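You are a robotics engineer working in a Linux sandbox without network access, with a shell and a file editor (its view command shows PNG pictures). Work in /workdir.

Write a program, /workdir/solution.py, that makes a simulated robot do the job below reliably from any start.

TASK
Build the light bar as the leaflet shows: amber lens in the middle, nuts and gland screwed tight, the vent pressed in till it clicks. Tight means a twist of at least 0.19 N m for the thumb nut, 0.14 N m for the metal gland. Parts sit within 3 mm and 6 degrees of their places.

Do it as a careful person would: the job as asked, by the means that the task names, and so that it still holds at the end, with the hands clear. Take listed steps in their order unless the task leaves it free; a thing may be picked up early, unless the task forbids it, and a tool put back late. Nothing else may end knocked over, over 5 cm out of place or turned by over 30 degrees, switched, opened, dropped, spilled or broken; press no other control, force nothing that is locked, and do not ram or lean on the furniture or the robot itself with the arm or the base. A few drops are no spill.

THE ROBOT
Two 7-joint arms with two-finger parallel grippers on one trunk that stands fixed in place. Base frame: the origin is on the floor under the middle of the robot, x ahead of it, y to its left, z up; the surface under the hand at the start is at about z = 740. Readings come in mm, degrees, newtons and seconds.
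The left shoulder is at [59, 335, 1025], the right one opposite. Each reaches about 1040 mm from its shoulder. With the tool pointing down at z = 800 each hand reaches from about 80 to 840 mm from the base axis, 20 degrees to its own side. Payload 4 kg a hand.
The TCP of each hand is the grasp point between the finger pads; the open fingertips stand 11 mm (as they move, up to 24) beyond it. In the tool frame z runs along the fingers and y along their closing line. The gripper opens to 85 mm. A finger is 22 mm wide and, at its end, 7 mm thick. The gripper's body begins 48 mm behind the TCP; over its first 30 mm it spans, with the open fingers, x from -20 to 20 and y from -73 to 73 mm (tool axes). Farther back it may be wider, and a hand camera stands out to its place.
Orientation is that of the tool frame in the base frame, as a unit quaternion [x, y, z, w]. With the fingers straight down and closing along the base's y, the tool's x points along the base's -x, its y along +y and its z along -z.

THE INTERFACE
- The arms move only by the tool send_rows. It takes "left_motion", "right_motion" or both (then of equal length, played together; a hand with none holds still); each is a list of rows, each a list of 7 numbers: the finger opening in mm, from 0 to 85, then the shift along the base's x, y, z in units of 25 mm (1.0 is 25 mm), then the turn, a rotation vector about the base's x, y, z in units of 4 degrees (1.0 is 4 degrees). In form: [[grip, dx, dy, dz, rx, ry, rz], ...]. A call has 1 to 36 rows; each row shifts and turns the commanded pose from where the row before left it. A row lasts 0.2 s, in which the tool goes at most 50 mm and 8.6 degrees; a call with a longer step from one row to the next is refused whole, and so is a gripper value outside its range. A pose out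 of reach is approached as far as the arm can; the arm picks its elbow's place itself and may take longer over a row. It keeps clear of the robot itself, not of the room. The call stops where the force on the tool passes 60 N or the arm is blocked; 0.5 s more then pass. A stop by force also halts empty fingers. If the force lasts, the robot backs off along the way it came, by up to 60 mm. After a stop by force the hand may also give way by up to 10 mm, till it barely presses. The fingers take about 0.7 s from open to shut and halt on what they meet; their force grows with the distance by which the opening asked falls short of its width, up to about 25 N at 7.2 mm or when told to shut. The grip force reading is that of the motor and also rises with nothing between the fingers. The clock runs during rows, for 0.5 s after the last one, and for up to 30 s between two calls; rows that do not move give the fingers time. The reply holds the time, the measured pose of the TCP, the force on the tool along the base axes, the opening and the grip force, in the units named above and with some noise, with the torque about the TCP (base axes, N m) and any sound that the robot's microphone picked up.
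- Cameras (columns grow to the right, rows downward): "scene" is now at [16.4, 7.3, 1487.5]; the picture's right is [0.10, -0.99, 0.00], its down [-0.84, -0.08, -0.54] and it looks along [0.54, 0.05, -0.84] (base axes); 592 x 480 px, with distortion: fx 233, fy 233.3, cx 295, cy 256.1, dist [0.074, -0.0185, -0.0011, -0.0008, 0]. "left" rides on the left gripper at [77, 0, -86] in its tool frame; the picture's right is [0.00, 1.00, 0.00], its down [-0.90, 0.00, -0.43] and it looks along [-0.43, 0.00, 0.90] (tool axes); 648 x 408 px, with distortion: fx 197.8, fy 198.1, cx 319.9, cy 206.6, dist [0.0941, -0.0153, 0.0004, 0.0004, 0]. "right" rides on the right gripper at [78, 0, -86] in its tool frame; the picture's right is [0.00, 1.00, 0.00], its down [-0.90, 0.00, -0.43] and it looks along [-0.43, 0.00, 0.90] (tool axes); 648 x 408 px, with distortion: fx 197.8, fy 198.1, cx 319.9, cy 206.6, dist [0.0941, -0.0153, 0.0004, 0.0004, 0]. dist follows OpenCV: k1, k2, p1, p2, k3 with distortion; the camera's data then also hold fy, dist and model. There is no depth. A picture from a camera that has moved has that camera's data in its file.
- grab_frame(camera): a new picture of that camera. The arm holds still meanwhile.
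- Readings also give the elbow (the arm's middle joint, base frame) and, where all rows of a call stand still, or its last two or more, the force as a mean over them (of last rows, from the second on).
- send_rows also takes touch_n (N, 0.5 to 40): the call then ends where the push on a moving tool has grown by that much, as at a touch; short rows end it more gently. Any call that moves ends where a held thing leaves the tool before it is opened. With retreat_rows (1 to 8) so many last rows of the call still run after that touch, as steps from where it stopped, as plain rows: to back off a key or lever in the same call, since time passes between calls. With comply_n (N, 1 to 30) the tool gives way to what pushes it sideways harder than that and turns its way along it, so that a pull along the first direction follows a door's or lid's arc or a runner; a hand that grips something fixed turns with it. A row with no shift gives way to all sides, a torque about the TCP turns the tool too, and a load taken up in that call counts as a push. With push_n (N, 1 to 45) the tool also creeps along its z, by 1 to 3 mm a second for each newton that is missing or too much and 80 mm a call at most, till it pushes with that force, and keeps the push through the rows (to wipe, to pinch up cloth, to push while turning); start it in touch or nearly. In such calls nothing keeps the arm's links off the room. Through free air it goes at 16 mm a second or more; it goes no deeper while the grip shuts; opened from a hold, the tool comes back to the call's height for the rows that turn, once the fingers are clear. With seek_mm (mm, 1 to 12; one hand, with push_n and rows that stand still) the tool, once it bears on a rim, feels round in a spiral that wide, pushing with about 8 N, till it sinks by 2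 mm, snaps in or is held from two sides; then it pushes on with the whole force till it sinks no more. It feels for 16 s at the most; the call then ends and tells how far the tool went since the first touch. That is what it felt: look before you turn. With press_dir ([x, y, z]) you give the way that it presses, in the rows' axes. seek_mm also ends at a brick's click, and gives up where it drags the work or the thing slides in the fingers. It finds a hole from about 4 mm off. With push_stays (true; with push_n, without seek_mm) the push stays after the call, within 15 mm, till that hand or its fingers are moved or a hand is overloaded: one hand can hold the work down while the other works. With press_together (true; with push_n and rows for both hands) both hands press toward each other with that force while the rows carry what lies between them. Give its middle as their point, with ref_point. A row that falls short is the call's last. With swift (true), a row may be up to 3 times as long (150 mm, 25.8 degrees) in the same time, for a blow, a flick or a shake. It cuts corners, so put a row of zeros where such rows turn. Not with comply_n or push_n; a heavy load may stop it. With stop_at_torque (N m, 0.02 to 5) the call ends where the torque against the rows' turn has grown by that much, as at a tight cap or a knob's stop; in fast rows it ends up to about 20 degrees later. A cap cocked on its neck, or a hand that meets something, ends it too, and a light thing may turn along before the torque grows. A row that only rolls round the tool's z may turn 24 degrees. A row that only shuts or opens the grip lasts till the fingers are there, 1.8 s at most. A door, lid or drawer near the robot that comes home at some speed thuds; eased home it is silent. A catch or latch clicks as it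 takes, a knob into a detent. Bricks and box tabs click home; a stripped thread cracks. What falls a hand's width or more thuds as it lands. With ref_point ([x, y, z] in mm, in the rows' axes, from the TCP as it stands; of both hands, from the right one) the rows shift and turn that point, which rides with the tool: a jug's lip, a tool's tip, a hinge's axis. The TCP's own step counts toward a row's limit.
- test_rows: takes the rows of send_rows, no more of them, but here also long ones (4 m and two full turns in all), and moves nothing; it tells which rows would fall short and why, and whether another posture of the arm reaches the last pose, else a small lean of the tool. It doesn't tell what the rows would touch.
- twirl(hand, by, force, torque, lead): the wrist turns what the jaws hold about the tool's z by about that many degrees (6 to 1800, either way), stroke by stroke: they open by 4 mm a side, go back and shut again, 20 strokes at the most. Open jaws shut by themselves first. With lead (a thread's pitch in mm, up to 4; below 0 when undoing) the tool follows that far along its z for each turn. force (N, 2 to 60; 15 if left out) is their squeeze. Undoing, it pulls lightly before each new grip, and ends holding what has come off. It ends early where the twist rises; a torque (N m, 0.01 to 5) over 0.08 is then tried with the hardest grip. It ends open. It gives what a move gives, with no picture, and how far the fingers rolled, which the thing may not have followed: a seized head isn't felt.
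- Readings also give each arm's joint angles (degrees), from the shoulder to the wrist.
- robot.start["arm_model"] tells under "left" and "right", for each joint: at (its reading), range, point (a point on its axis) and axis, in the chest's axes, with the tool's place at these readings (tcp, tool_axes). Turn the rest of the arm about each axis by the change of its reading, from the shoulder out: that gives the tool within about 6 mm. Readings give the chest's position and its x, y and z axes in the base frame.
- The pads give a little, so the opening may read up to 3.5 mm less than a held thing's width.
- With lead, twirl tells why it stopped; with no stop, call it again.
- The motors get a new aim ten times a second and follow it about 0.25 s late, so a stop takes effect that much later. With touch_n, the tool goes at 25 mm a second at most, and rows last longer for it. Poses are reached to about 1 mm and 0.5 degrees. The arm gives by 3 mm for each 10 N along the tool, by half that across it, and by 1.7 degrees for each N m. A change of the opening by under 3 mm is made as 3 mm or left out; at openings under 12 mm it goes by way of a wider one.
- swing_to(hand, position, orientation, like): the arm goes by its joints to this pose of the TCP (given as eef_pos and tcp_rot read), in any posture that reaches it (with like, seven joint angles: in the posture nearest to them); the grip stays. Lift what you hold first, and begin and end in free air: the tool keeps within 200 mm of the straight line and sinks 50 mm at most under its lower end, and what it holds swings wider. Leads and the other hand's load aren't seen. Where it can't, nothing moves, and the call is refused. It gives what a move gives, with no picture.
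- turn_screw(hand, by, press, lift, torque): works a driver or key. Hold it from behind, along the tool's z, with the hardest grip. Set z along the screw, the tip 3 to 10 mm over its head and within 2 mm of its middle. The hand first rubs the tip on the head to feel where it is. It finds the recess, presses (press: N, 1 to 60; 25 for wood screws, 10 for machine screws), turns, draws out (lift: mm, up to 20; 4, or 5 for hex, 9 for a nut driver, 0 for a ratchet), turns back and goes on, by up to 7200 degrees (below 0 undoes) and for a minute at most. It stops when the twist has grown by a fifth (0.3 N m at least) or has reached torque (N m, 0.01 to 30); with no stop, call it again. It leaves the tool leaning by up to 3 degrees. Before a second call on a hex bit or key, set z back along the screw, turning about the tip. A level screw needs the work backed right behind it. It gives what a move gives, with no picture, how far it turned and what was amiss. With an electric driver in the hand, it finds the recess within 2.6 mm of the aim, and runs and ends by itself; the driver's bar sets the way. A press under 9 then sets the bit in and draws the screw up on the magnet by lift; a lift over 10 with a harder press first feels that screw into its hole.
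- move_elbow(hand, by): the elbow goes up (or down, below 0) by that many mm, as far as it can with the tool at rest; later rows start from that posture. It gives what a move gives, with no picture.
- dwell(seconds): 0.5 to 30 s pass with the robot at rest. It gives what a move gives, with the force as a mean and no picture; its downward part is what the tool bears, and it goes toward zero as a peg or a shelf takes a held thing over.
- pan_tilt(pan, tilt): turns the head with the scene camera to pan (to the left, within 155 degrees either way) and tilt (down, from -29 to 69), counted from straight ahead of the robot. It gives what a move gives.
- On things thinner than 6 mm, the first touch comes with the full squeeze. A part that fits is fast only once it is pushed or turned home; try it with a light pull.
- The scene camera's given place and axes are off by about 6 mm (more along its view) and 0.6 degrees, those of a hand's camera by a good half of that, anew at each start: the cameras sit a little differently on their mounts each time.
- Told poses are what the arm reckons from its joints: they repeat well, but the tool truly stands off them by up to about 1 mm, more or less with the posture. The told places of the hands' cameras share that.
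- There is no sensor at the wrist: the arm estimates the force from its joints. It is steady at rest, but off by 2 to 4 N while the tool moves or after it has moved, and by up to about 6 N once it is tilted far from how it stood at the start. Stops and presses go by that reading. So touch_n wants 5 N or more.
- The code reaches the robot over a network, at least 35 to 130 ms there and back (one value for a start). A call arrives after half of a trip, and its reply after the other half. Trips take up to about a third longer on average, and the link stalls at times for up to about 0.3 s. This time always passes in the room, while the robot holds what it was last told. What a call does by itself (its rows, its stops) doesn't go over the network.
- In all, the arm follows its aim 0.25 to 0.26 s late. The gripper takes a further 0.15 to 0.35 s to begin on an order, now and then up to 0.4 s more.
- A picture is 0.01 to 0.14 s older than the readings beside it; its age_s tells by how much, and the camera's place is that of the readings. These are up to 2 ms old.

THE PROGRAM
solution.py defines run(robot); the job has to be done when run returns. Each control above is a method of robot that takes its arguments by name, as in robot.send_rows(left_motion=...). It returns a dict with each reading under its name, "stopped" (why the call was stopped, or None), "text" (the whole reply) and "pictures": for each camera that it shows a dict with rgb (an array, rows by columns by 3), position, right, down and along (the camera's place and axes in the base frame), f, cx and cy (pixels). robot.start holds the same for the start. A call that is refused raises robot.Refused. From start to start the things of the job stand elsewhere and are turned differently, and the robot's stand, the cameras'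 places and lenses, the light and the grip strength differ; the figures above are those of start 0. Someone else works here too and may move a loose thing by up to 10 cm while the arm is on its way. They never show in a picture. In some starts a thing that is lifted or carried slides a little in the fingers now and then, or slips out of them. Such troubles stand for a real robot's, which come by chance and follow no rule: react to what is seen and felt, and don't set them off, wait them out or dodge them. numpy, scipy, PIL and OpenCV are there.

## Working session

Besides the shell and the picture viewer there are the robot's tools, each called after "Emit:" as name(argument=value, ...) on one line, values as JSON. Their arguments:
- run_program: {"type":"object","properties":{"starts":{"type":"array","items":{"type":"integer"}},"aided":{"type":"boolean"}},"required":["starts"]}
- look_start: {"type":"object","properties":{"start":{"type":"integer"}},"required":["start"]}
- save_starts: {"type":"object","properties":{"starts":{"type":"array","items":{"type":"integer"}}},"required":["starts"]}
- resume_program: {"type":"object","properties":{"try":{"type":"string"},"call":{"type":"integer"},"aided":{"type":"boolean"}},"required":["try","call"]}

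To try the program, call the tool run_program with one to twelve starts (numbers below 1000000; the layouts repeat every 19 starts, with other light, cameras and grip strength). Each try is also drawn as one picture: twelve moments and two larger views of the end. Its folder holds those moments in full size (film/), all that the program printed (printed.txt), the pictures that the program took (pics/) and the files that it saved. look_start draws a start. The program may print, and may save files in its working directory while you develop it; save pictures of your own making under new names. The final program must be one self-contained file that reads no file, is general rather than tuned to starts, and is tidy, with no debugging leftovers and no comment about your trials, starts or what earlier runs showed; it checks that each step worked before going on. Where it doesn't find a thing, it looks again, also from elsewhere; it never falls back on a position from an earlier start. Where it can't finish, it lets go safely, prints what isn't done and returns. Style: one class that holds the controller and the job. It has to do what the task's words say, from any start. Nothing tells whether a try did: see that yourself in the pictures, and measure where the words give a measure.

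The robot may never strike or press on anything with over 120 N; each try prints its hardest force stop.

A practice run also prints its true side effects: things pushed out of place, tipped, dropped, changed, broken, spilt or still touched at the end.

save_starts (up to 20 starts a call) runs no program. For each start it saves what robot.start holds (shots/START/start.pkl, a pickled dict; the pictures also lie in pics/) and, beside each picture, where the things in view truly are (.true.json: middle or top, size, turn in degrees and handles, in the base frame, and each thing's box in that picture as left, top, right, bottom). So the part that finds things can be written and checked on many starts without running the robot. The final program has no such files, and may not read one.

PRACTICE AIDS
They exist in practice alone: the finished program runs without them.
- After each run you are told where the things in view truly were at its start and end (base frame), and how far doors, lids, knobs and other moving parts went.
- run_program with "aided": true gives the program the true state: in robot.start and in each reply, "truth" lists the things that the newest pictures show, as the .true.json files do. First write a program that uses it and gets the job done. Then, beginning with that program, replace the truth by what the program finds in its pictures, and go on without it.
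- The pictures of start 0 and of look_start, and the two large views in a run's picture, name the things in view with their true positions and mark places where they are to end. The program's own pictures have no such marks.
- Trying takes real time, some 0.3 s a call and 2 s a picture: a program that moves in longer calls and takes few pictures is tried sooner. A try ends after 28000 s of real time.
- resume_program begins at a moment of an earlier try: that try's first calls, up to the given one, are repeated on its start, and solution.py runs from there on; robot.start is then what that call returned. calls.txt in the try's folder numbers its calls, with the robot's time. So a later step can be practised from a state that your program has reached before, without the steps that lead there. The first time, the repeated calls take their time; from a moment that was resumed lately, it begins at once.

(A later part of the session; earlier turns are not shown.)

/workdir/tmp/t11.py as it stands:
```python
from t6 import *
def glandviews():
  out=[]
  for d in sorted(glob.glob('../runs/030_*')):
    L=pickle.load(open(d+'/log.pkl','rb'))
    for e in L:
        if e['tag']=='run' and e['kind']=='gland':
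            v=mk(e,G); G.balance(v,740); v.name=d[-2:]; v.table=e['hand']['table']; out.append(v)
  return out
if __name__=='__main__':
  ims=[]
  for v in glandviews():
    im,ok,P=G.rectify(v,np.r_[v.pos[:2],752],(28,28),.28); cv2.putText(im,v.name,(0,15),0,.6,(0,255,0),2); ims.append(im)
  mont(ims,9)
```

```bash
cd /workdir && cat dev/c_job.py dev/z_dbg.py dev/z_gland.py; cat tmp/t12.py; cat tmp/D.py
```

```text
PLATE, RACK, TRAVEL, COVER = 23.5, 12., 130., -31.2
# How high above a thing's foot the fingertips take it.
TIPS = dict(driver=7., module=1.5, cup=15., flood=7., amber=7., gasket=-1., hood=22., nut=8., vent=11., gland=13., lying=2.)
# Where the camera hangs to look over the table: x, y and the tool's yaw.
OUTLOOKS = [(430, 130, 0), (430, 400, 0), (690, 330, 0), (690, -330, 0), (430, -400, 0), (430, -130, 0),
            (640, -30, 0), (560, -450, -50), (390, -220, 70), (390, 220, -70), (560, 480, 50), (760, 420, 30),
            (760, -420, -30)]
GROUND = np.stack(np.meshgrid(np.arange(200, 1100, 2.), np.arange(-800, 800, 2.), 0., indexing='ij'), -1)[:, :, 0]


def seat(kind, x, y=0., z=0., rim=0., yaw=0.):
    """A place on the base: z above its plate, rim how much higher the part first meets it, yaw that of the tool."""
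    return Item(kind=kind, at=np.array([x, y, PLATE + z]), rim=rim, yaw=yaw)


LAMPS = (-57.1, -9.9, 37.3)
STEPS = ([seat('driver', -104.3, rim=9)] + [seat('module', x, rim=9) for x in LAMPS]
         + [seat('cup', x, z=2, rim=7.5) for x in LAMPS]
         + [seat(kind, x, z=22, rim=5) for kind, x in zip(('flood', 'amber', 'flood'), LAMPS)]
         + [seat('gasket', COVER, rim=14.6), seat('hood', COVER, z=4, rim=10.6)]
         + [seat('nut', COVER + x, y, 14.2, yaw=55 if x * y > 0 else 15) for x, y in np.array(STUDS)[[0, 3, 1, 2]]]
         + [seat('gland', *GLAND_HOLE, z=-1, rim=1), seat('vent', *VENT_HOLE, z=-6.5, rim=6.5)])


def cells(grid, points):
    """What a map of the table holds at these points."""
    index = np.clip((points[..., :2] - GROUND[0, 0, :2]) / 2 + .5, 0, np.array(grid.shape) - 1).astype(int)
    return grid[index[..., 0], index[..., 1]]


def beyond(thing, points):
    """How far points lie outside the outline of a thing."""
    local = (points - thing.pos) @ rz(thing.yaw)
    length, width, _ = KINDS[thing.kind].size
    if KINDS[thing.kind].period:
        return np.maximum(abs(local[..., 0]) - length / 2, abs(local[..., 1]) - width / 2)
    return np.hypot(local[..., 0], local[..., 1]) - length / 2


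def hull(opening):
    """Points on the underside of the hand, in the tool's frame."""
    half, tip = opening / 2, tip_reach(opening)
    return np.array([(x, side * (half + y), tip) for x in (-12, -6, 0, 6, 12) for y in (0, 4.5, 9) for side in (1, -1)]
                    + [(x, side * (half + y), tip - 40) for x in (-14, 14) for y in (20, 33) for side in (1, -1)]
                    + [(x, y, -62) for x in (50, 104) for y in (-25, 25)]
                    + [(x, y, z) for x, y in ((-45, 0), (-30, 35), (-30, -35)) for z in (-85, -130, -190)])


def stretch(hand, pos, rot):
    """How far the wrist stands from the shoulder, or infinity where the joints don't allow the pose."""
    arm = pos + rot @ WRIST_AT - hand.shoulder
    length = np.linalg.norm(arm)
    return length if length > 295 and abs(wrap(heading(rot) - bearing(arm))) < 145 else np.inf


class Setback(Exception):
    """A step that didn't work and may be tried again."""


class LightBar:
    def __init__(self, robot):
        self.robot = robot
        self.hands = [Item(name=name, shoulder=at, mount=np.zeros(6), table=740., load=None, parked=False)
                      for name, at in SHOULDERS.items()]
        self.read(robot.start)
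        for hand in self.hands:
            self.resync(hand)
            hand.opening = 85.
        self.ground = np.zeros(GROUND.shape[:2], np.int8)
        self.outlooks = itertools.cycle(OUTLOOKS)
        self.leads, self.long, self.todo = [], {}, list(STEPS)
        self.cover = None

    # Moving

    def read(self, reply):
        self.reply = reply
        for hand in self.hands:
            if hand.name + '_eef_pos' in reply:
                hand.pos = np.array(reply[hand.name + '_eef_pos'], float)
                hand.rot = Rotation.from_quat(reply[hand.name + '_tcp_rot']).as_matrix()
                hand.width, hand.force = reply[hand.name + '_grip_width'], reply[hand.name + '_force'][2]
                hand.roll = -np.sign(hand.shoulder[1]) * reply[hand.name + '_joint angles'][6]
        return reply

    def resync(self, hand):
        """Takes the pose that was reached as the commanded one; its yaw counts on past half a turn."""
        ahead = bearing(hand.pos + hand.rot @ WRIST_AT - hand.shoulder) + hand.roll
        hand.aim = (hand.pos, hand.rot, ahead + wrap(heading(hand.rot) - ahead))

    def rows(self, hand, poses, step, turn, trim=0.):
        """Rows through the poses that keep the wrist from winding up; trim makes up for part of the last error."""
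        pos, rot, yaw = hand.aim
        pos, rot, rows = pos + trim * (hand.pos - pos), spin(trim * angles(hand.rot @ rot.T)) @ rot, []
        for goal, goal_rot in poses:
            ahead = bearing(goal + goal_rot @ WRIST_AT - hand.shoulder)
            swing = wrap(heading(goal_rot) - yaw)
            if abs(yaw + swing - ahead) > 170:
                swing = ahead + wrap(heading(goal_rot) - ahead) - yaw
            rest = angles(rz(-swing) @ goal_rot @ rot.T)
            count = int(max(np.linalg.norm(goal - pos) / step, (abs(swing) + np.linalg.norm(rest)) / turn)) + 1
            stages = [rz(swing * k) @ spin(rest * k) for k in np.linspace(0, 1, count + 1)]
            rows += [[float(hand.opening), *((goal - pos) / count / 25).tolist(), *(angles(b @ a.T) / 4).tolist()]
                     for a, b in zip(stages, stages[1:])]
            pos, rot, yaw = goal, goal_rot, yaw + swing
        return rows, (pos, rot, yaw)

    def can_go(self, hand, *poses):
        rows, _ = self.rows(hand, poses, 400, 60)
        try:
            text = self.robot.test_rows(**{hand.name + '_motion': rows})['text']
        except self.robot.Refused as why:
            print('   refused', why)  #dbg
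            return False
        if 'fall short' in text: print('   no:', hand.name, poses[-1][0].round(), round(heading(poses[-1][1])), text[-150:])  #dbg
        return 'fall short' not in text

    def send(self, hand, rows, **guards):
        for first in range(0, len(rows), 36):
            stopped = self.read(self.robot.send_rows(**{hand.name + '_motion': rows[first:first + 36]}, **guards))['stopped']
            if stopped:
                self.resync(hand)
                raise Setback(f'the {hand.name} hand was stopped: {stopped}')

    def go(self, hand, *poses, step=40., trim=0., hold=0, **guards):
        if hand.parked:
            for other in self.hands:
                self.park(other)
            hand.parked = False
        rows, hand.aim = self.rows(hand, poses, step, 8., trim)
        self.send(hand, rows + [[float(hand.opening), 0, 0, 0, 0, 0, 0]] * hold, **guards)
        if np.linalg.norm(hand.pos - hand.aim[0]) > 12:
            self.resync(hand)
            raise Setback(f'the {hand.name} hand fell short')

    def grip(self, hand, opening):
        hand.opening = opening
        self.send(hand, [[float(opening), 0, 0, 0, 0, 0, 0]])

    def above(self, hand, pos, rot, height):
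        """The pose raised to a height, and drawn toward the shoulder where the arm needs that."""
        pos = pos * FLAT + UP * max(height, pos[2])
        arm = pos + rot @ WRIST_AT - hand.shoulder
        spare = np.sqrt(724 ** 2 - arm[2] ** 2) / np.linalg.norm(arm[:2])
        return pos - arm * FLAT * max(0, 1 - spare), rot

    def route(self, hand, pos, rot, start=None):
        """Up, across at a safe height, and down."""
        here, here_rot = start or hand.aim[:2]
        height = max(hand.table + TRAVEL, min(here[2], pos[2]))
        rise = [(here + UP * 25, here_rot)] if here[2] < height - 40 else []
        return rise + [self.above(hand, here, here_rot, height), self.above(hand, pos, rot, height), (pos, rot)]

    def park(self, hand):
        if not hand.parked:
            self.go(hand, *self.route(hand, np.array([380., np.sign(hand.shoulder[1]) * 540, 1000.]), tool(0)))
            hand.parked = True

    # Seeing

    def look(self, hand):
        picture = self.read(self.robot.grab_frame(camera=hand.name))['pictures'][hand.name]
        u, _, vt = np.linalg.svd(np.array([picture['right'], picture['down'], picture['along']]))
        view = remount(Item(rgb=picture['rgb'].astype(np.float32), pos=np.array(picture['position']), rot=u @ vt,
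                            **{key: picture[key] for key in ('f', 'fy', 'cx', 'cy', 'dist')}), hand.mount)
        view.hidden = finger_mask(view, hand)
        self.keep(hand, view, picture['rgb'])  #dbg
        balance(view, hand.table)
        return view

    def peer(self, hand, spot, height, yaw=None, leans=(15, 25, 35, 45, 0)):
        """A picture from straight above a spot; it also renews the map of the table."""
        if yaw is None:
            yaw = bearing(spot - hand.shoulder)
        for rot in (tool(yaw, lean) for lean in leans):
            pos = spot * FLAT + UP * (hand.table + height) - rot @ CAMERA_AT
            if stretch(hand, pos, rot) < 720 and self.can_go(hand, *self.route(hand, pos, rot)):
                break
        else:
            return None
        hand.opening = 85.
        self.go(hand, *self.route(hand, pos, rot), hold=2)
        view = self.look(hand)
        image, valid = sample(view, GROUND + UP * (hand.table + 4))
        valid &= np.linalg.norm((GROUND - view.pos)[..., :2], axis=2) < 1.1 * height
        table = ndimage.median_filter(classes(image, 2.)['table'], 3)
        self.ground[valid] = np.where(table, 1, -1)[valid]
        return view

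    def nearest_hand(self, spot):
        return min(self.hands, key=lambda hand: gap(spot, hand.shoulder))

    def sight(self, hand, view, kind, middle, half):
        """The loose things of a kind that a picture shows."""
        finds = scan(view, kind, middle * FLAT + UP * (hand.table + RACK * (kind == 'gasket')), half)
        return [find for find in finds if all(beyond(thing, find.pos) > 0 for name, thing in self.long.items()
                                              if name in ('base', 'hood') and name != kind)]

    def survey(self):
        x, y, yaw = next(self.outlooks)
        spot = np.array([x, y, 0.])
        hand = self.nearest_hand(spot)
        view = self.peer(hand, spot, 330, yaw, (25, 10, 40))
        for kind in {'base', *(step.kind for step in self.todo)} if view else ():
            long = KINDS[kind].size[0] > 100
            for find in self.sight(hand, view, kind, spot, 420 if long else 300):
                twins = [lead for lead in self.leads if lead.kind == kind and gap(lead.pos, find.pos) < 25]
                self.leads = [lead for lead in self.leads if not any(lead is twin for twin in twins)]
                self.leads.append(max(twins + [find], key=lambda lead: lead.alone))
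                if long and find.alone > .75:
                    self.long.setdefault(kind, find)

    def lead(self, kind):
        """Where a thing of a kind was seen; looks over the table from place after place till there is one."""
        for count in range(len(OUTLOOKS) + 1):
            least = .78 if count < 6 else .45 if count < len(OUTLOOKS) else 0
            fair = [i for i, lead in enumerate(self.leads) if lead.kind == kind and lead.alone > least]
            if fair:
                return self.leads.pop(max(fair, key=lambda i: self.leads[i].alone))
            self.survey()
        raise Setback(f'no {kind} in sight')

    def inspect(self, hand, lead):
        """Measures a thing from close above, and follows it if it has been moved."""
        long = KINDS[lead.kind].size[0] > 100
        for _ in range(3):
            view = self.peer(hand, lead.pos, 230 if long else 175, 0 if long else None)
            finds = self.sight(hand, view, lead.kind, lead.pos, 260 if long else 130) if view else []
            things = [thing for thing in (measure(view, find) for find in finds) if thing.share > KINDS[lead.kind].share]
            print('   inspect', lead.kind, lead.pos.round(), len(finds), [(t.pos.round(1), round(t.yaw, 1), round(t.share, 2)) for t in things])  #dbg
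            if not things:
                break
            lead = min(things, key=lambda thing: gap(thing.pos, lead.pos))
            if gap(lead.pos, view.pos) < 20:
                if long:
                    self.long[lead.kind] = lead
                return lead
        raise Setback(f'the {lead.kind} is not where it was seen')

    def calibrate(self, hand):
        """Finds how the camera sits on its mount, and the table's height, from views all round the gasket."""
        gasket = self.long.get('gasket') or self.lead('gasket')
        hand.mount, fits = np.zeros(6), []
        for turn, height, lean in ((110, 260, 0), (110, 190, 20), (55, 190, -12), (0, 190, 0), (0, 270, 25),
                                   (-55, 190, -12), (-110, 190, 20), (-110, 260, 0)):
            view = self.peer(hand, gasket.pos, height, bearing(gasket.pos - hand.shoulder) + turn, [lean])
            if view:
                start = fits[-1] if fits else gasket
                fits.append(fit(view, KINDS['gasket'].edges, start.pos, rz(start.yaw), (20, 20, 10, 1, 1, 10), (14, 7, 3, 1.5)))

        def errors(x):
            return np.concatenate([misfit(edge, x[6:9], rz(x[9]), remount(edge.view, x)) + x[10]
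                                   for each in fits for edge in each.found] + [x[:6] / [10, 10, 10, 1, 1, 1]])

        good = len(fits) > 3 and min(each.share for each in fits) > .7
        if good:
            answer = least_squares(errors, np.r_[np.zeros(6), fits[0].pos, fits[0].yaw, 0], loss='cauchy', f_scale=.5)
            print('   calibrate', hand.name, answer.x.round(2), np.percentile(abs(answer.fun), [50, 90]).round(2))  #dbg
            good = np.percentile(abs(answer.fun), 90) < 1
        if not good:
            self.long.pop('gasket', None)
            raise Setback(f'the views of the {hand.name} camera do not agree')
        hand.mount, hand.table = answer.x[:6], answer.x[8] - RACK


import pickle, sys, traceback
np.set_printoptions(suppress=True, linewidth=200, precision=2, legacy='1.25')
LOG = []
def keep(self, hand, view, rgb):
    f = sys._getframe(2); tag = f.f_code.co_name
    if tag == 'peer': tag = f.f_back.f_code.co_name
    LOG.append(dict(tag=tag, kind=self.todo[0].kind if self.todo else '', cam=hand.name, view={**vars(view), 'rgb': rgb, 'hidden': None},
                    hand={**vars(hand), 'load': hand.load and {k: v for k, v in vars(hand.load).items() if k != 'view'}}, clock=self.reply.get('clock'),
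                    base=(lambda b: b and (b.pos, b.yaw))(self.long.get('base')), truth=self.reply.get('truth')))
LightBar.keep = keep
def dump(): pickle.dump(LOG, open('log.pkl', 'wb'))
def run(robot):
    b = LightBar(robot)
    try:
        for h in b.hands: b.park(h)
        h = b.hands[1]
        b.outlooks = itertools.cycle([OUTLOOKS[i] for i in (5, 4, 3, 6, 7, 8, 12)])
        b.todo = [s for s in STEPS if s.kind in ('gasket', 'hood', 'gland', 'vent')]
        b.calibrate(h)
        for i in range(2): b.survey()
        for kind in ('gland', 'vent'):
            L = sorted([l for l in b.leads if l.kind == kind and l.pos[1] < 100], key=lambda l: -l.alone)[:3]
            print(kind, [(l.pos[:2].round(), round(l.alone, 2)) for l in L])
            for l in L:
                if l.alone < .85 and l is not L[0]: continue
                b.todo[0] = seat(kind, 0)
                v = b.peer(h, l.pos, 175)
                F = b.sight(h, v, kind, l.pos, 60)
                if F and kind == 'gland':
                    b.peer(h, F[0].pos, 140, None, (0, 15, 30, 45))
                    b.peer(h, F[0].pos, 140, bearing(F[0].pos - h.shoulder) + 70, (0, 15, 30))
    finally: dump()
from t11 import *
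from scipy import ndimage
def pattern(view,middle):
    image,valid,points=G.rectify(view,middle+G.UP*18,(30,30),.6)
    light,blue,_=G.tones(image)
    x,y=np.mgrid[-36:37,-36:37]*.6
    best=[]
    for yaw in np.arange(0,360,4.):
        c,s=np.cos(np.radians(yaw)),np.sin(np.radians(yaw)); u,w=c*x+s*y,abs(c*y-s*x)
        tot=0
        for ch,boxes in ((blue,[(4,-10,12,0,6.5),(-2,-10,12,8,12),(-1,18,21,0,7),(-1,-21,-18,0,7)]),
                         (light,[(-1,-5.5,-3,7,12),(.5,-9.5,-6.5,7,12),(.5,-2,2,7,12),(.5,10,14,0,7),(-.5,-15,-11,0,12)])):
            K=np.zeros(u.shape,np.float32)
            for wt,a,b,lo,hi in boxes:
                m=(u>=a)&(u<=b)&(w>=lo)&(w<=hi); K+=wt*m/m.sum()
            tot=tot+cv2.filter2D(np.clip(ch,-.6,.4).astype(np.float32),-1,K)
        p=np.unravel_index(tot.argmax(),tot.shape); best.append((tot[p],yaw,points[p]))
    b=max(best,key=lambda a:a[0]); o=max([a for a in best if abs(G.wrap(a[1]-b[1]))>90],key=lambda a:a[0])
    return b,o[0]
ims=[]
for v in glandviews():
    F=G.scan(v,'gland',np.r_[v.pos[:2],v.table],60)
    c=F[0].pos if F else np.r_[v.pos[:2],v.table]
    (sc,yaw,p),o=pattern(v,c)
    print(v.name,len(F),round(F[0].alone,2) if F else 0,'d %.1f'%G.gap(p,c),p[:2].round(1),yaw,'%.2f %.2f'%(sc,o))
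    u=np.mgrid[-22:22:.25,-18:18:.25]; P=p+np.stack([u[0],u[1],0*u[0]],-1)@G.rz(yaw).T
    im=G.sample(v,P)[0]; im[[24,48,88,128,152],::6]=(255,0,0); cv2.putText(im,v.name,(0,15),0,.6,(0,255,0),2); ims.append(im)
mont(ims,12)
import pickle,glob,sys,numpy as np,cv2
sys.path.insert(0,'/workdir/dev')
np.set_printoptions(suppress=True, linewidth=170, precision=2)
DIRS={int(d.split('start')[1])%19:d for d in glob.glob('/workdir/runs/02[789]_start*')}
_c={}
def load(k):
    if k not in _c: _c[k]=pickle.load(open(DIRS[k]+'/log.pkl','rb'))
    return _c[k]
def mk(e,G):
    v=G.Item(**e['view']); v.rgb=v.rgb.astype(np.float32)
    v.hidden=G.finger_mask(v,G.Item(**e['hand'])) if e['hand'] else np.zeros(v.rgb.shape[:2],bool)
    return v
def truth(k):
    T=[]
    for e in load(k):
        for t in e['truth'] or []:
            if not any(u['name']==t['name'] and np.hypot(*(np.array(u['centre'][:2])-t['centre'][:2]))<3 for u in T): T.append(t)
    return T
def mont(ims,n,path='/workdir/tmp/a.png'):
    h=max(i.shape[0] for i in ims); w=max(i.shape[1] for i in ims)
    ims=[np.pad(np.clip(i,0,255).astype(np.uint8) if i.ndim==3 else np.dstack([np.clip(i,0,255).astype(np.uint8)]*3),((0,h-i.shape[0]),(0,w-i.shape[1]),(0,0))) for i in ims]
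    while len(ims)%n: ims.append(0*ims[0])
    cv2.imwrite(path,np.vstack([np.hstack(ims[j:j+n]) for j in range(0,len(ims),n)])[...,::-1])
```

```bash
cd /workdir && cat dev/old/core.py; echo ------; cat dev/old/e7.py; echo ------; cat dev/old/e16.py
```

```text
from types import SimpleNamespace as Item

import cv2
import numpy as np
from scipy import ndimage
from scipy.optimize import least_squares
from scipy.spatial.transform import Rotation

UP = np.array([0., 0., 1.])
LENS_AT = np.array([77., 0., -86.])
SHOULDER = {'left': np.array([59., 335., 1025.]), 'right': np.array([59., -335., 1025.])}


def turn(axis, degrees):
    return Rotation.from_rotvec(np.radians(degrees) * np.asarray(axis, float)).as_matrix()


def rz(degrees):
    return turn(UP, degrees)


def spin(vector):
    return Rotation.from_rotvec(np.radians(vector)).as_matrix()


def angles(matrix):
    return np.degrees(Rotation.from_matrix(matrix).as_rotvec())


def wrap(angle, period=360.):
    return (angle + period / 2) % period - period / 2


def tool(yaw, lean=0.):
    """Fingers down, camera on the side that yaw points to; lean swings the fingers toward that side."""
    return rz(yaw) @ np.diag([1., -1., -1.]) @ turn([0, 1, 0], lean)


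def heading(rot):
    return np.degrees(np.arctan2(rot[0, 1], -rot[1, 1]))


def tip_reach(opening):
    """How far the fingertips stand beyond the TCP."""
    return np.sqrt(57.15 ** 2 - (opening / 2 - 5) ** 2) - 32.3


def project(view, points):
    points = np.asarray(points, float)
    local = (points - view.pos) @ view.rot.T
    depth = np.maximum(local[..., 2], 1e-3)
    x, y = local[..., 0] / depth, local[..., 1] / depth
    r2 = x * x + y * y
    hidden = (depth < 1) | (r2 > 3.6)
    k1, k2, p1, p2, k3 = view.dist
    gain = 1 + r2 * (k1 + r2 * (k2 + r2 * k3))
    pixels = np.stack([view.f * (x * gain + 2 * p1 * x * y + p2 * (r2 + 2 * x * x)) + view.cx,
                       view.fy * (y * gain + p1 * (r2 + 2 * y * y) + 2 * p2 * x * y) + view.cy], -1)
    pixels[hidden] = -1e4
    return pixels


def remount(view, error):
    """The view as seen from a camera that is shifted and turned on its mount."""
    return Item(**{**vars(view), 'pos': view.pos + view.rot.T @ error[:3], 'rot': spin(error[3:6]).T @ view.rot})


def ring(radius, z, tint, at=(0, 0), count=None, wall=0):
    """A round edge: tint weighs the colours so that they rise outward; wall is 1 where a wall hangs from its outside."""
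    phase = np.linspace(0, 2 * np.pi, count or max(16, int(radius * 3)), endpoint=False)
    out = np.c_[np.cos(phase), np.sin(phase), 0 * phase]
    return Item(points=np.array([*at, z]) + radius * out, normals=out, tint=tint, wall=wall)


def frame(length, width, z, tint, corner=3., step=2., wall=0, at=(0, 0)):
    """A rectangular edge, like ring."""
    points, normals = [], []
    for axis, (half, side) in enumerate(((length / 2, width / 2), (width / 2, length / 2))):
        along = np.linspace(corner - side, side - corner, max(3, int(2 * (side - corner) / step)))
        for sign in (1, -1):
            out = np.eye(3)[axis] * sign
            points.append(np.array([*at, z]) + half * out + along[:, None] * np.eye(3)[1 - axis])
            normals.append(np.tile(out, (len(along), 1)))
    return Item(points=np.vstack(points), normals=np.vstack(normals), tint=tint, wall=wall)


def find_edges(view, edge, pos, rot, reach, least=3.):
    """Looks across a model edge for the colour step that belongs to it."""
    points, normals = edge.points @ rot.T + pos, edge.normals @ rot.T
    pixels = project(view, points)
    along = project(view, points + .1 * np.cross(rot[:, 2], normals)) - pixels
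    across = along[:, ::-1] * [1, -1] / (np.linalg.norm(along, axis=1, keepdims=True) + 1e-12)
    across *= np.sign(np.sum((project(view, points + .1 * normals) - pixels) * across, 1))[:, None]
    steps = np.arange(-reach - 2, reach + 2.01, .25)
    where = (pixels[:, None] + across[:, None] * steps[None, :, None]).astype(np.float32)
    colours = cv2.remap(view.rgb, where[..., 0], where[..., 1], cv2.INTER_CUBIC, borderMode=cv2.BORDER_REPLICATE)
    slopes = ndimage.gaussian_filter1d(ndimage.uniform_filter1d(colours, 1, axis=0), 3., axis=1, order=1, mode='nearest') * 4
    slope = np.linalg.norm(slopes, axis=2) / 1.7 if edge.tint is None else slopes @ np.array(edge.tint, float)
    best = np.argmax(slope[:, 8:-8], 1) + 8
    before, peak, after = (slope[np.arange(len(best)), best + k] for k in (-1, 0, 1))
    shift = steps[best] + .125 * np.clip((before - after) / np.minimum(before - 2 * peak + after, -1e-9), -2, 2)
    seen = np.all((pixels > 5) & (pixels < np.array(view.rgb.shape[1::-1]) - 6), 1)
    seen &= np.sum((view.pos - points) * normals, 1) * edge.wall < 6
    if view.fingers is not None:
        spot = np.clip(pixels, 0, np.array(view.rgb.shape[1::-1]) - 1).astype(int)
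        seen &= ~view.fingers[spot[:, 1], spot[:, 0]]
    good = seen & (peak > least) & (peak >= np.maximum(before, after))
    return Item(view=view, points=edge.points[good], pixels=(pixels + across * shift[:, None])[good],
                across=across[good], tried=seen.sum())


def misfit(found, pos, rot, view=None):
    return np.sum((project(view or found.view, found.points @ rot.T + pos) - found.pixels) * found.across, 1)


def fit(views, model, pos, rot, slack, reaches=(4, 2, 1.5), least=3.):
    """Fits a model's edges to the views. slack: how far it may stand from pos and rot, along and about its own axes."""
    slack, pos, x = np.array(slack, float), np.array(pos, float), np.zeros(6)

    def pose(x):
        return pos + rot @ x[:3], rot @ spin(x[3:])

    for reach in reaches:
        found = [find_edges(view, edge, *pose(x), reach, least) for view in views for edge in model]

        def errors(x):
            place = pose(x)
            return np.concatenate([misfit(f, *place) for f in found] + [x / slack])

        answer = least_squares(errors, x, loss='cauchy', f_scale=max(.5, reach / 4), max_nfev=25, xtol=1e-4, ftol=1e-4)
        x = answer.x
    hits = np.sum(np.abs(answer.fun[:-6]) < .8)
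    pos, rot = pose(x)
    return Item(pos=pos, rot=rot, yaw=np.degrees(np.arctan2(rot[1, 0], rot[0, 0])), hits=hits,
                share=hits / max(1, sum(f.tried for f in found)))


def rectify(view, middle, rot, size, res):
    """The picture as it lies on the plane through middle that is spanned by rot's first two axes."""
    a, b = ((np.arange(int(s / res)) - (int(s / res) - 1) / 2) * res for s in size)
    points = np.asarray(middle) + a[None, :, None] * rot[:, 0] + b[:, None, None] * rot[:, 1]
    where = project(view, points).astype(np.float32)
    image = cv2.remap(view.rgb, where[..., 0], where[..., 1], cv2.INTER_LINEAR)
    free = np.ones(view.rgb.shape[:2], np.uint8) if view.fingers is None else (~view.fingers).astype(np.uint8)
    valid = cv2.remap(free, where[..., 0], where[..., 1], cv2.INTER_NEAREST) > 0
    return image, valid, points


RED, BLUE, GREEN = np.array([1., -1, 0]), np.array([0., 0, 1]), np.array([0., 1, 0])
STUDS = [(a * 124.85, b * 28.) for a in (1, -1) for b in (1, -1)]
MODEL = {
    'gasket': [frame(281.7, 84., 4, -RED, 8, 4, 1), frame(193.2, 49.4, 4, RED, 3, 4, -1)]
    + [ring(3.05, 4, RED, at) for at in STUDS],
    'module': [frame(38.1, 38.1, 9.2, -BLUE, 4, 2, 1), ring(9.9, 9.2, BLUE)]
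    + [ring(1.9, 9.2, BLUE, (a, a)) for a in (14, -14)],
    'driver': [frame(31.3, 20.3, 22.4, (-1, 0, 0), 2, 1.5), frame(35.6, 26.6, 22, (1, 0, -1), 3, 2, 1)],
    'flood': [ring(19., 14.3, -BLUE, wall=1)],
    'amber': [ring(19., 14.3, (-1, 0, 1), wall=1)],
    'cup': [ring(19., 24.8, None, wall=1)],
    'nut': [ring(12., 18.8, GREEN, wall=1)],
    'vent': [ring(9.6, 16., (-1, 0, 1), count=40, wall=1)],
    'hood': [frame(281.7, 84., 5, GREEN, 8, 4, 1)] + [ring(3.1, 5, GREEN, at) for at in STUDS],
}
------
def run(robot):
    b=X(robot); h='right'; T=739.1
    B=np.array([540.68,14.66,763.0]); by=-91.6
    try:
        b.move(h,b.pos(h)+[0,0,70]); b.move(h,[600,-275,880],tool(0),grip=40); b.look(h)
        t=min(b.truth('nut'),key=lambda t:abs(t['centre'][0]-677)); c=np.array([*t['centre'][:2],T]); R=tool(0)
        b.move(h,c+[-77,0,130],R,grip=40); b.move(h,c+[-77,0,75],R,hold=1)
        f=fit([b.look(h,'nut above')],MODEL['nut'],c,np.eye(3),[5,5,.01,.01,.01,.01]); print('nut',f.pos,f.share)
        g=f.pos+[0,0,8+24.3]; b.move(h,g+[0,0,30]); b.move(h,g+[0,0,3],gain=1); b.move(h,g,gain=.7); b.grip(h,14); b.brief(h,'grip')
        rel=b.rot(h).T@(f.pos-b.pos(h)); b.move(h,g+[0,0,80])
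        f=fit([b.look(h,'nut held')],MODEL['nut'],b.pos(h)+b.rot(h)@rel,np.eye(3),[5,5,.01,.01,.01,.01]); print('nut',rel,b.rot(h).T@(f.pos-b.pos(h)),f.share)
        rel=b.rot(h).T@(f.pos-b.pos(h))*[1,1,1]-[.5,0,0]
        tgt=B+rz(by)@[-31.2+124.85,-28,14.6]; R=tool(-90)
        b.move(h,tgt+[0,0,45]-R@rel,R); b.move(h,tgt+[0,0,6]-R@rel,R,gain=1,hold=1); b.look(h,'nut over'); f0=b.st[h+'_force'][2]
        for z in np.arange(4.5,-9,-1.5):
            b.move(h,tgt+[0,0,z]-R@rel,R,gain=.5 if z>0 else 0,hold=2)
            print('  z',round(z,1),b.err(h),b.st[h+'_force'],b.extra())
            if b.st[h+'_force'][2]-f0>5: break
        b.look(h,'nut down'); b.tr('nut')
        for i in range(2):
            o=b.call('twirl',hand=h,by=720,force=15,torque=.25,lead=1.); b.brief(h,'twirl'); print(b.st[h+'_joint angles'],heading(b.rot(h)))
            b.look(h,'twirled'); b.tr('nut'); b.tr('base')
    finally: b.dump()
------
def run(robot):
    b=X(robot); h='right'; T=739.1
    try:
        c=np.array([497.5,-238.5,T]); R=tool(0)
        b.move(h,c-77*R[:,0]+[0,0,110],R,hold=1); v=b.look(h,'above')
        f=fit([v],[ring(9.,20.,(-1,0,1),count=40)],c,np.eye(3),[5,5,.01,.01,.01,.01]); print('vent',f.pos,f.share)
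        g=f.pos+[0,0,11+24.6]; b.move(h,g+[0,0,30],grip=32); b.look(h,'pre'); b.move(h,g+[0,0,3],gain=1,touch_n=6); b.move(h,g,gain=.7); b.grip(h,6); b.brief(h,'grip')
        rel=b.rot(h).T@(f.pos-b.pos(h)); b.move(h,g+[0,0,80]); b.look(h,'held')
        B=np.array([540.68,14.66,763.0]); by=-91.6; R=tool(by)
        b.move(h,B+rz(by)@[146.7-77,-10,95],R,hold=1)
        v=b.look(h,'holes'); at=(146.7,-21.9,0)
        f=fit([v],[ring(5.55,0,(1,1,1),at[:2])],B,rz(by),[5,5,.01,.01,.01,.01]); print('hole',f.pos,f.share); tgt=f.pos+rz(by)@at
        b.move(h,tgt+[0,0,30]-R@rel,R); b.move(h,tgt+[0,0,6]-R@rel,R,gain=1,hold=1); b.look(h,'over'); f0=b.st[h+'_force'][2]
        for z in np.arange(4.5,-12,-1.5):
            b.move(h,tgt+[0,0,z]-R@rel,R,gain=.5 if z>0 else 0,hold=2)
            print('  z',round(z,1),b.err(h)[:3],b.st[h+'_force'],b.extra())
            if b.st[h+'_force'][2]-f0>6: break
        b.look(h,'down'); b.grip(h,32); b.look(h,'let go'); b.tr('vent')
        b.move(h,tgt+[0,0,55],R); b.grip(h,0); b.move(h,tgt+[0,0,46],R,gain=1)
        for z in np.arange(44.5,10,-1.5):
            b.move(h,tgt+[0,0,z],R,hold=2)
            print('  z',round(z,1),round(b.pos(h)[2]-tgt[2]-24.6,1),b.err(h)[:3],b.st[h+'_force'],b.extra())
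            if b.st[h+'_force'][2]>50: break
        b.move(h,tgt+[0,0,70],R); b.move(h,B+rz(by)@[146.7-40,-10,95],R,grip=38,hold=1); b.look(h,'pressed'); b.tr('vent'); b.tr('gland')
        g=np.array([449-.7,-248+.7,T+12]); u=np.array([np.cos(np.radians(57)),np.sin(np.radians(57)),0])
        R=tool(57+180,-30); cross=g-u*5.5; tips=cross+R[:,2]*5/np.cos(np.radians(30)); p=tips-R[:,2]*24.4
        b.move(h,p+[0,0,90],tool(57+180)); b.move(h,p-R[:,2]*50,R,grip=40,hold=1); b.move(h,p-R[:,2]*15,R,gain=1); b.move(h,p,R,touch_n=6); b.grip(h,12); b.move(h,p+[0,0,70])
        R2=tool(0,60); foot=np.array([660,-340,T]); p2=foot+[0,0,21.5]+R2@R.T@(p-cross)
        b.move(h,p2+[0,0,80],tool(0,0)); b.move(h,p2+[0,0,30],R2,hold=1); b.move(h,p2-[0,0,4],R2,touch_n=6); b.grip(h,40); b.move(h,b.pos(h)-R2[:,2]*40+[0,0,10])
        b.move(h,b.pos(h)+[0,0,50]); R=tool(0); b.move(h,foot-77*R[:,0]+[0,0,85],R,hold=1); v=b.look(h,'above'); b.tr('gland')
        c=np.array([660.5,-338.5,T])
        f=fit([v],[ring(4.,32.,(1,1,1))],c,np.eye(3),[5,5,.01,.01,.01,.01]); print('gland',f.pos,f.share)
        g=f.pos+[0,0,14+24.4]; b.move(h,g+[0,0,30],grip=40); b.move(h,g+[0,0,3],gain=1); b.move(h,g,gain=.7); b.grip(h,12); b.brief(h,'grip')
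        rel=b.rot(h).T@(f.pos-b.pos(h)); b.move(h,g+[0,0,80]); R=tool(by); rel[1]=0
        tgt=tgt+rz(by)@[1.5,42,0]
        b.move(h,tgt+[0,0,30]-R@rel,R); b.move(h,tgt+[0,0,6]-R@rel,R,gain=1,hold=1); b.look(h,'over'); f0=b.st[h+'_force'][2]
        for z in np.arange(4.5,-9,-1.5):
            b.move(h,tgt+[0,0,z]-R@rel,R,gain=.5 if z>0 else 0,hold=2)
            print('  z',round(z,1),b.err(h)[:3],b.st[h+'_force'],b.extra())
            if b.st[h+'_force'][2]-f0>5: break
        c=b.pos(h); b.grip(h,38); b.look(h,'let go'); b.tr('gland'); b.tr('base'); b.move(h,c,tool(by+60),gain=1)
        o=b.call('twirl',hand=h,by=1300,force=15,torque=.15,lead=1.5); print(b.extra(),b.st['clock']); b.sync(h); b.opening[h]=b.st[h+'_grip_width']; c0=b.pos(h); print(c,c0)
        for q in (.15,.2,.2,.3,.3,.4,.4,.6,.6,1,1):
            b.move(h,c0,tool(by+60),gain=1,ang=8)
            o=b.call('twirl',hand=h,by=60,force=15,torque=q,lead=1.5); ex=b.extra(); b.sync(h); b.opening[h]=b.st[h+'_grip_width']; y=heading(b.rot(h))
            b.look(h,'s')
            print(q,round(b.st['clock']),[(x['centre'],x['yaw']) for x in b.truth('gland')],'base',[(x['centre'],x['yaw']) for x in b.truth('base')],'w',b.st[h+'_grip_width'],round(y,1),ex)
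    finally: b.dump()
```

```bash
cd /workdir && cat dev/old/e13.py; echo -----; cat dev/old/e5.py; echo -----; cat dev/old/e3.py; echo ----; cat tmp/show.py; cat tmp/t11.py; nproc; ls runs | tail -30
```

```text
def run(robot):
    b=X(robot); h='right'; T=739.1
    try:
        g=np.array([449-.7,-248+.7,T+12]); u=np.array([np.cos(np.radians(57)),np.sin(np.radians(57)),0])
        R=tool(57+180)
        b.move(h,g-77*R[:,0]+[0,0,60],R,hold=1); b.look(h,'above')
        R=tool(57+180,-30)
        cross=g-u*5.5
        tips=cross+R[:,2]*5/np.cos(np.radians(30)); p=tips-R[:,2]*24.4
        b.move(h,p-R[:,2]*50,R,grip=40,hold=1); b.look(h,'lean'); b.move(h,p-R[:,2]*15,R,gain=1); b.move(h,p,R,touch_n=6); b.brief(h,'down'); print(b.err(h)); b.look(h,'down')
        b.grip(h,12); b.brief(h,'grip'); b.look(h,'grip'); b.tr('gland')
        b.move(h,p+[0,0,70]); b.look(h,'up'); b.tr('gland')
        R2=tool(-20,60); foot=np.array([450,-330,T]); p2=foot+[0,0,21.5]+R2@R.T@(p-cross)
        b.move(h,p2+[0,0,80],tool(-20,0)); b.move(h,p2+[0,0,30],R2,hold=1); b.look(h,'turned'); b.tr('gland'); b.brief(h,'turned'); print(b.err(h),b.st[h+'_joint angles'])
        b.move(h,p2-[0,0,4],R2,touch_n=6); b.brief(h,'set'); print(b.pos(h)-p2); b.look(h,'set'); b.tr('gland')
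        b.grip(h,40); b.move(h,b.pos(h)-R2[:,2]*40+[0,0,10]); b.look(h,'free'); b.tr('gland')
        b.move(h,b.pos(h)+[0,0,50]); R=tool(-20); b.move(h,foot-77*R[:,0]+[0,0,85],R,hold=1); b.look(h,'above'); b.tr('gland')
    finally: b.dump()
-----
def run(robot):
    b=X(robot); h='left'; T=739.8; 
    B=np.array([541.34,13.12,763.4]); by=-91.66
    def place(h,kind,pos,rot,B,by,seat,width,top):
        rel=b.rot(h).T@(pos-b.pos(h)); relR=b.rot(h).T@rot
        tgt=B+rz(by)@[-31.2,0,seat]; R=rz(by)@relR.T
        b.move(h,tgt+[0,0,65]-R@rel,R); b.move(h,tgt+[0,0,top+5]-R@rel,R,gain=1,hold=1,step=15)
        f=fit([b.look(h,kind+' over')],MODEL[kind],b.pos(h)+b.rot(h)@rel,b.rot(h)@relR,[5,5,.01,.01,.01,3],least=2)
        print('over',f.pos,round(f.yaw,2),round(f.share,2),b.rot(h).T@(f.pos-b.pos(h)),rel,b.st[h+'_grip_width'])
        rel=b.rot(h).T@(f.pos-b.pos(h)); relR=b.rot(h).T@f.rot;  R=rz(by)@relR.T
        f0=b.st[h+'_force'][2]
        for z in np.arange(top+3.5,-5,-1.5):
            b.move(h,tgt+[0,0,z]-R@rel,R,gain=.5 if z>top-1 else 0,hold=2)
            print('  z',round(z,1),b.err(h),b.st[h+'_force']) if b.st[h+'_force'][2]-f0>1.5 else 0
            if b.st[h+'_force'][2]-f0>6: break
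        b.look(h,kind+' down')
        b.grip(h,min(85,width+10)); b.sync(h); b.move(h,b.pos(h)+[0,0,70],step=15); b.look(h,kind+' done'); b.tr(kind)
    try:
        b.move(h,[400,560,1000],tool(-90))
        h='right'; T=739.1
        b.move(h,[620,-30,900],tool(90),grip=85); b.look(h); 
        for k in range(2):
            t=b.truth('hood')[0]; c=np.array([*t['centre'][:2],T]); R=tool(t['yaw']+180)
            b.move(h,c+[0,0,90]+R[:,0]*28,R,hold=1); v=b.look(h,'hood above'); b.tr('hood')
        f=fit([v],MODEL['hood'],c,rz(t['yaw']),[5,5,.01,.01,.01,3],least=2); print(f.pos,f.yaw,f.share)
        R=tool(f.yaw+180); b.move(h,f.pos+[0,0,70]+R[:,0]*28,R,grip=72,hold=2); b.move(h,f.pos+[0,0,42]+R[:,0]*28,gain=.7,step=10,touch_n=8); b.brief(h,'down')
        b.grip(h,40); b.brief(h,'grip')
        f=fit([b.look(h,'hood held')],MODEL['hood'],f.pos,f.rot,[5,5,.01,.01,.01,3],least=2); print(f.pos,f.yaw,f.share)
        p0=b.pos(h); b.move(h,p0+[0,0,95]); b.brief(h,'lift')
        f=fit([b.look(h,'hood lifted')],MODEL['hood'],f.pos+b.pos(h)-p0,f.rot,[5,5,3,3,3,3],least=2); print(f.pos,angles(rz(90)@f.rot),f.share); b.tr('hood')
        place(h,'hood',f.pos,rz(f.yaw),np.array([540.68,14.66,763.0]),-91.6,4,56,10.6)
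        B=np.array([540.68,14.66,763.0]); by=-91.6
        t=min(b.truth('nut'),key=lambda t:abs(t['centre'][0]-618)); c=np.array([*t['centre'][:2],T]); R=tool(0)
        b.move(h,c+[-77,0,130],R,grip=40); b.move(h,c+[-77,0,75],R,hold=1)
        f=fit([b.look(h,'nut above')],MODEL['nut'],c,np.eye(3),[5,5,.01,.01,.01,.01]); print('nut',f.pos,f.share)
        g=f.pos+[0,0,8+24.3]; b.move(h,g+[0,0,30]); b.move(h,g+[0,0,3],gain=1); b.move(h,g,gain=.7); b.grip(h,14); b.brief(h,'grip')
        rel=b.rot(h).T@(f.pos-b.pos(h)); b.move(h,g+[0,0,80])
        f=fit([b.look(h,'nut held')],MODEL['nut'],b.pos(h)+b.rot(h)@rel,np.eye(3),[5,5,.01,.01,.01,.01]); print('nut',rel,b.rot(h).T@(f.pos-b.pos(h)),f.share)
        rel=b.rot(h).T@(f.pos-b.pos(h))
        tgt=B+rz(by)@[-31.2+124.85,-28,14.6]; R=tool(-90)
        b.move(h,tgt+[0,0,45]-R@rel,R); b.move(h,tgt+[0,0,6]-R@rel,R,gain=1,hold=1); b.look(h,'nut over'); f0=b.st[h+'_force'][2]
        for z in np.arange(4.5,-9,-1.5):
            b.move(h,tgt+[0,0,z]-R@rel,R,gain=.5 if z>0 else 0,hold=2)
            print('  z',round(z,1),b.err(h),b.st[h+'_force'],b.extra())
            if b.st[h+'_force'][2]-f0>5: break
        b.look(h,'nut down'); b.tr('nut')
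    finally: b.dump()
-----
def run(robot):
    b=X(robot); h='left'; T=739.8
    B=np.array([541.34,13.12,763.4]); by=-91.66
    try:
        c=np.array([410.74,-29.93,751.6]); y=-84.
        R=tool(y)
        b.move(h,[450,0,870],R,grip=85)
        b.move(h,c+[0,0,60],R,hold=1)
        f=fit([b.look(h,'gasket above')],MODEL['gasket'],c,rz(y),[5,5,.01,.01,.01,5]); print(f.pos,f.yaw,f.share)
        c=f.pos; R=tool(f.yaw)
        for off in (-1.6,-.8,0,.8,1.6):
            p=c+R[:,1]*off
            b.move(h,p+[0,0,22],R); b.move(h,p+[0,0,19],gain=.7); b.move(h,p+[0,0,17],gain=.7); e=b.err(h)
            b.move(h,p+[0,0,9],step=1.5,touch_n=5,hold=1); print(off,'y',((b.pos(h)-c)@R[:,1]).round(2),e,b.last['stopped'] is not None); b.brief(h)
            v=b.look(h,'try'); f=fit([v],MODEL['gasket'],c,rz(y),[5,5,.01,.01,.01,5]); print('   ',f.pos,round(f.yaw,2),round(f.share,2))
            c=f.pos
            b.move(h,b.pos(h)+[0,0,14])
        p=c; b.move(h,p+[0,0,19],gain=.7); b.move(h,p+[0,0,17],gain=.7);b.move(h,p+[0,0,10],step=1.5,touch_n=5,hold=1); b.brief(h,'down')
        b.grip(h,76); b.brief(h,'grip'); b.look(h,'held')
        b.move(h,p+[0,0,95]); b.brief(h,'lift')
        f=fit([b.look(h,'lifted')],MODEL['gasket'],c+[0,0,85],rz(y),[5,5,3,3,3,5],(8,4,2,1.5)); print('   ',f.pos,angles(rz(-y)@f.rot),round(f.share,2)); b.tr('gasket')
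    finally: b.dump()
----
import pickle,sys,numpy as np,cv2
L=pickle.load(open(sys.argv[1]+'/log.pkl','rb'))
I=[int(a) for a in sys.argv[2:]] or range(len(L))
ims=[]
for i in I:
    im=np.ascontiguousarray(L[i]['view']['rgb'][::-1,::-1,::-1]).astype(np.uint8); cv2.putText(im,f"{i} {L[i]['tag']}",(5,20),0,.6,(0,255,0),2); ims.append(im)
n=3 if len(ims)>4 or len(ims)==3 else min(2,len(ims))
while len(ims)%n: ims.append(0*ims[0])
cv2.imwrite('/workdir/tmp/a.png',np.vstack([np.hstack(ims[j:j+n]) for j in range(0,len(ims),n)]))
from t6 import *
def glandviews():
  out=[]
  for d in sorted(glob.glob('../runs/030_*')):
    L=pickle.load(open(d+'/log.pkl','rb'))
    for e in L:
        if e['tag']=='run' and e['kind']=='gland':
            v=mk(e,G); G.balance(v,740); v.name=d[-2:]; v.table=e['hand']['table']; out.append(v)
  return out
if __name__=='__main__':
  ims=[]
  for v in glandviews():
    im,ok,P=G.rectify(v,np.r_[v.pos[:2],752],(28,28),.28); cv2.putText(im,v.name,(0,15),0,.6,(0,255,0),2); ims.append(im)
  mont(ims,9)
2
026_start0
027_start10
028_start19
028_start20
028_start21
028_start22
028_start23
028_start24
028_start25
028_start26
028_start27
029_start28
029_start30
029_start31
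029_start32
029_start33
029_start34
029_start35
029_start36
029_start37
030_start38
030_start39
030_start40
030_start41
030_start43
030_start45
030_start47
030_start48
030_start49
030_start51
```

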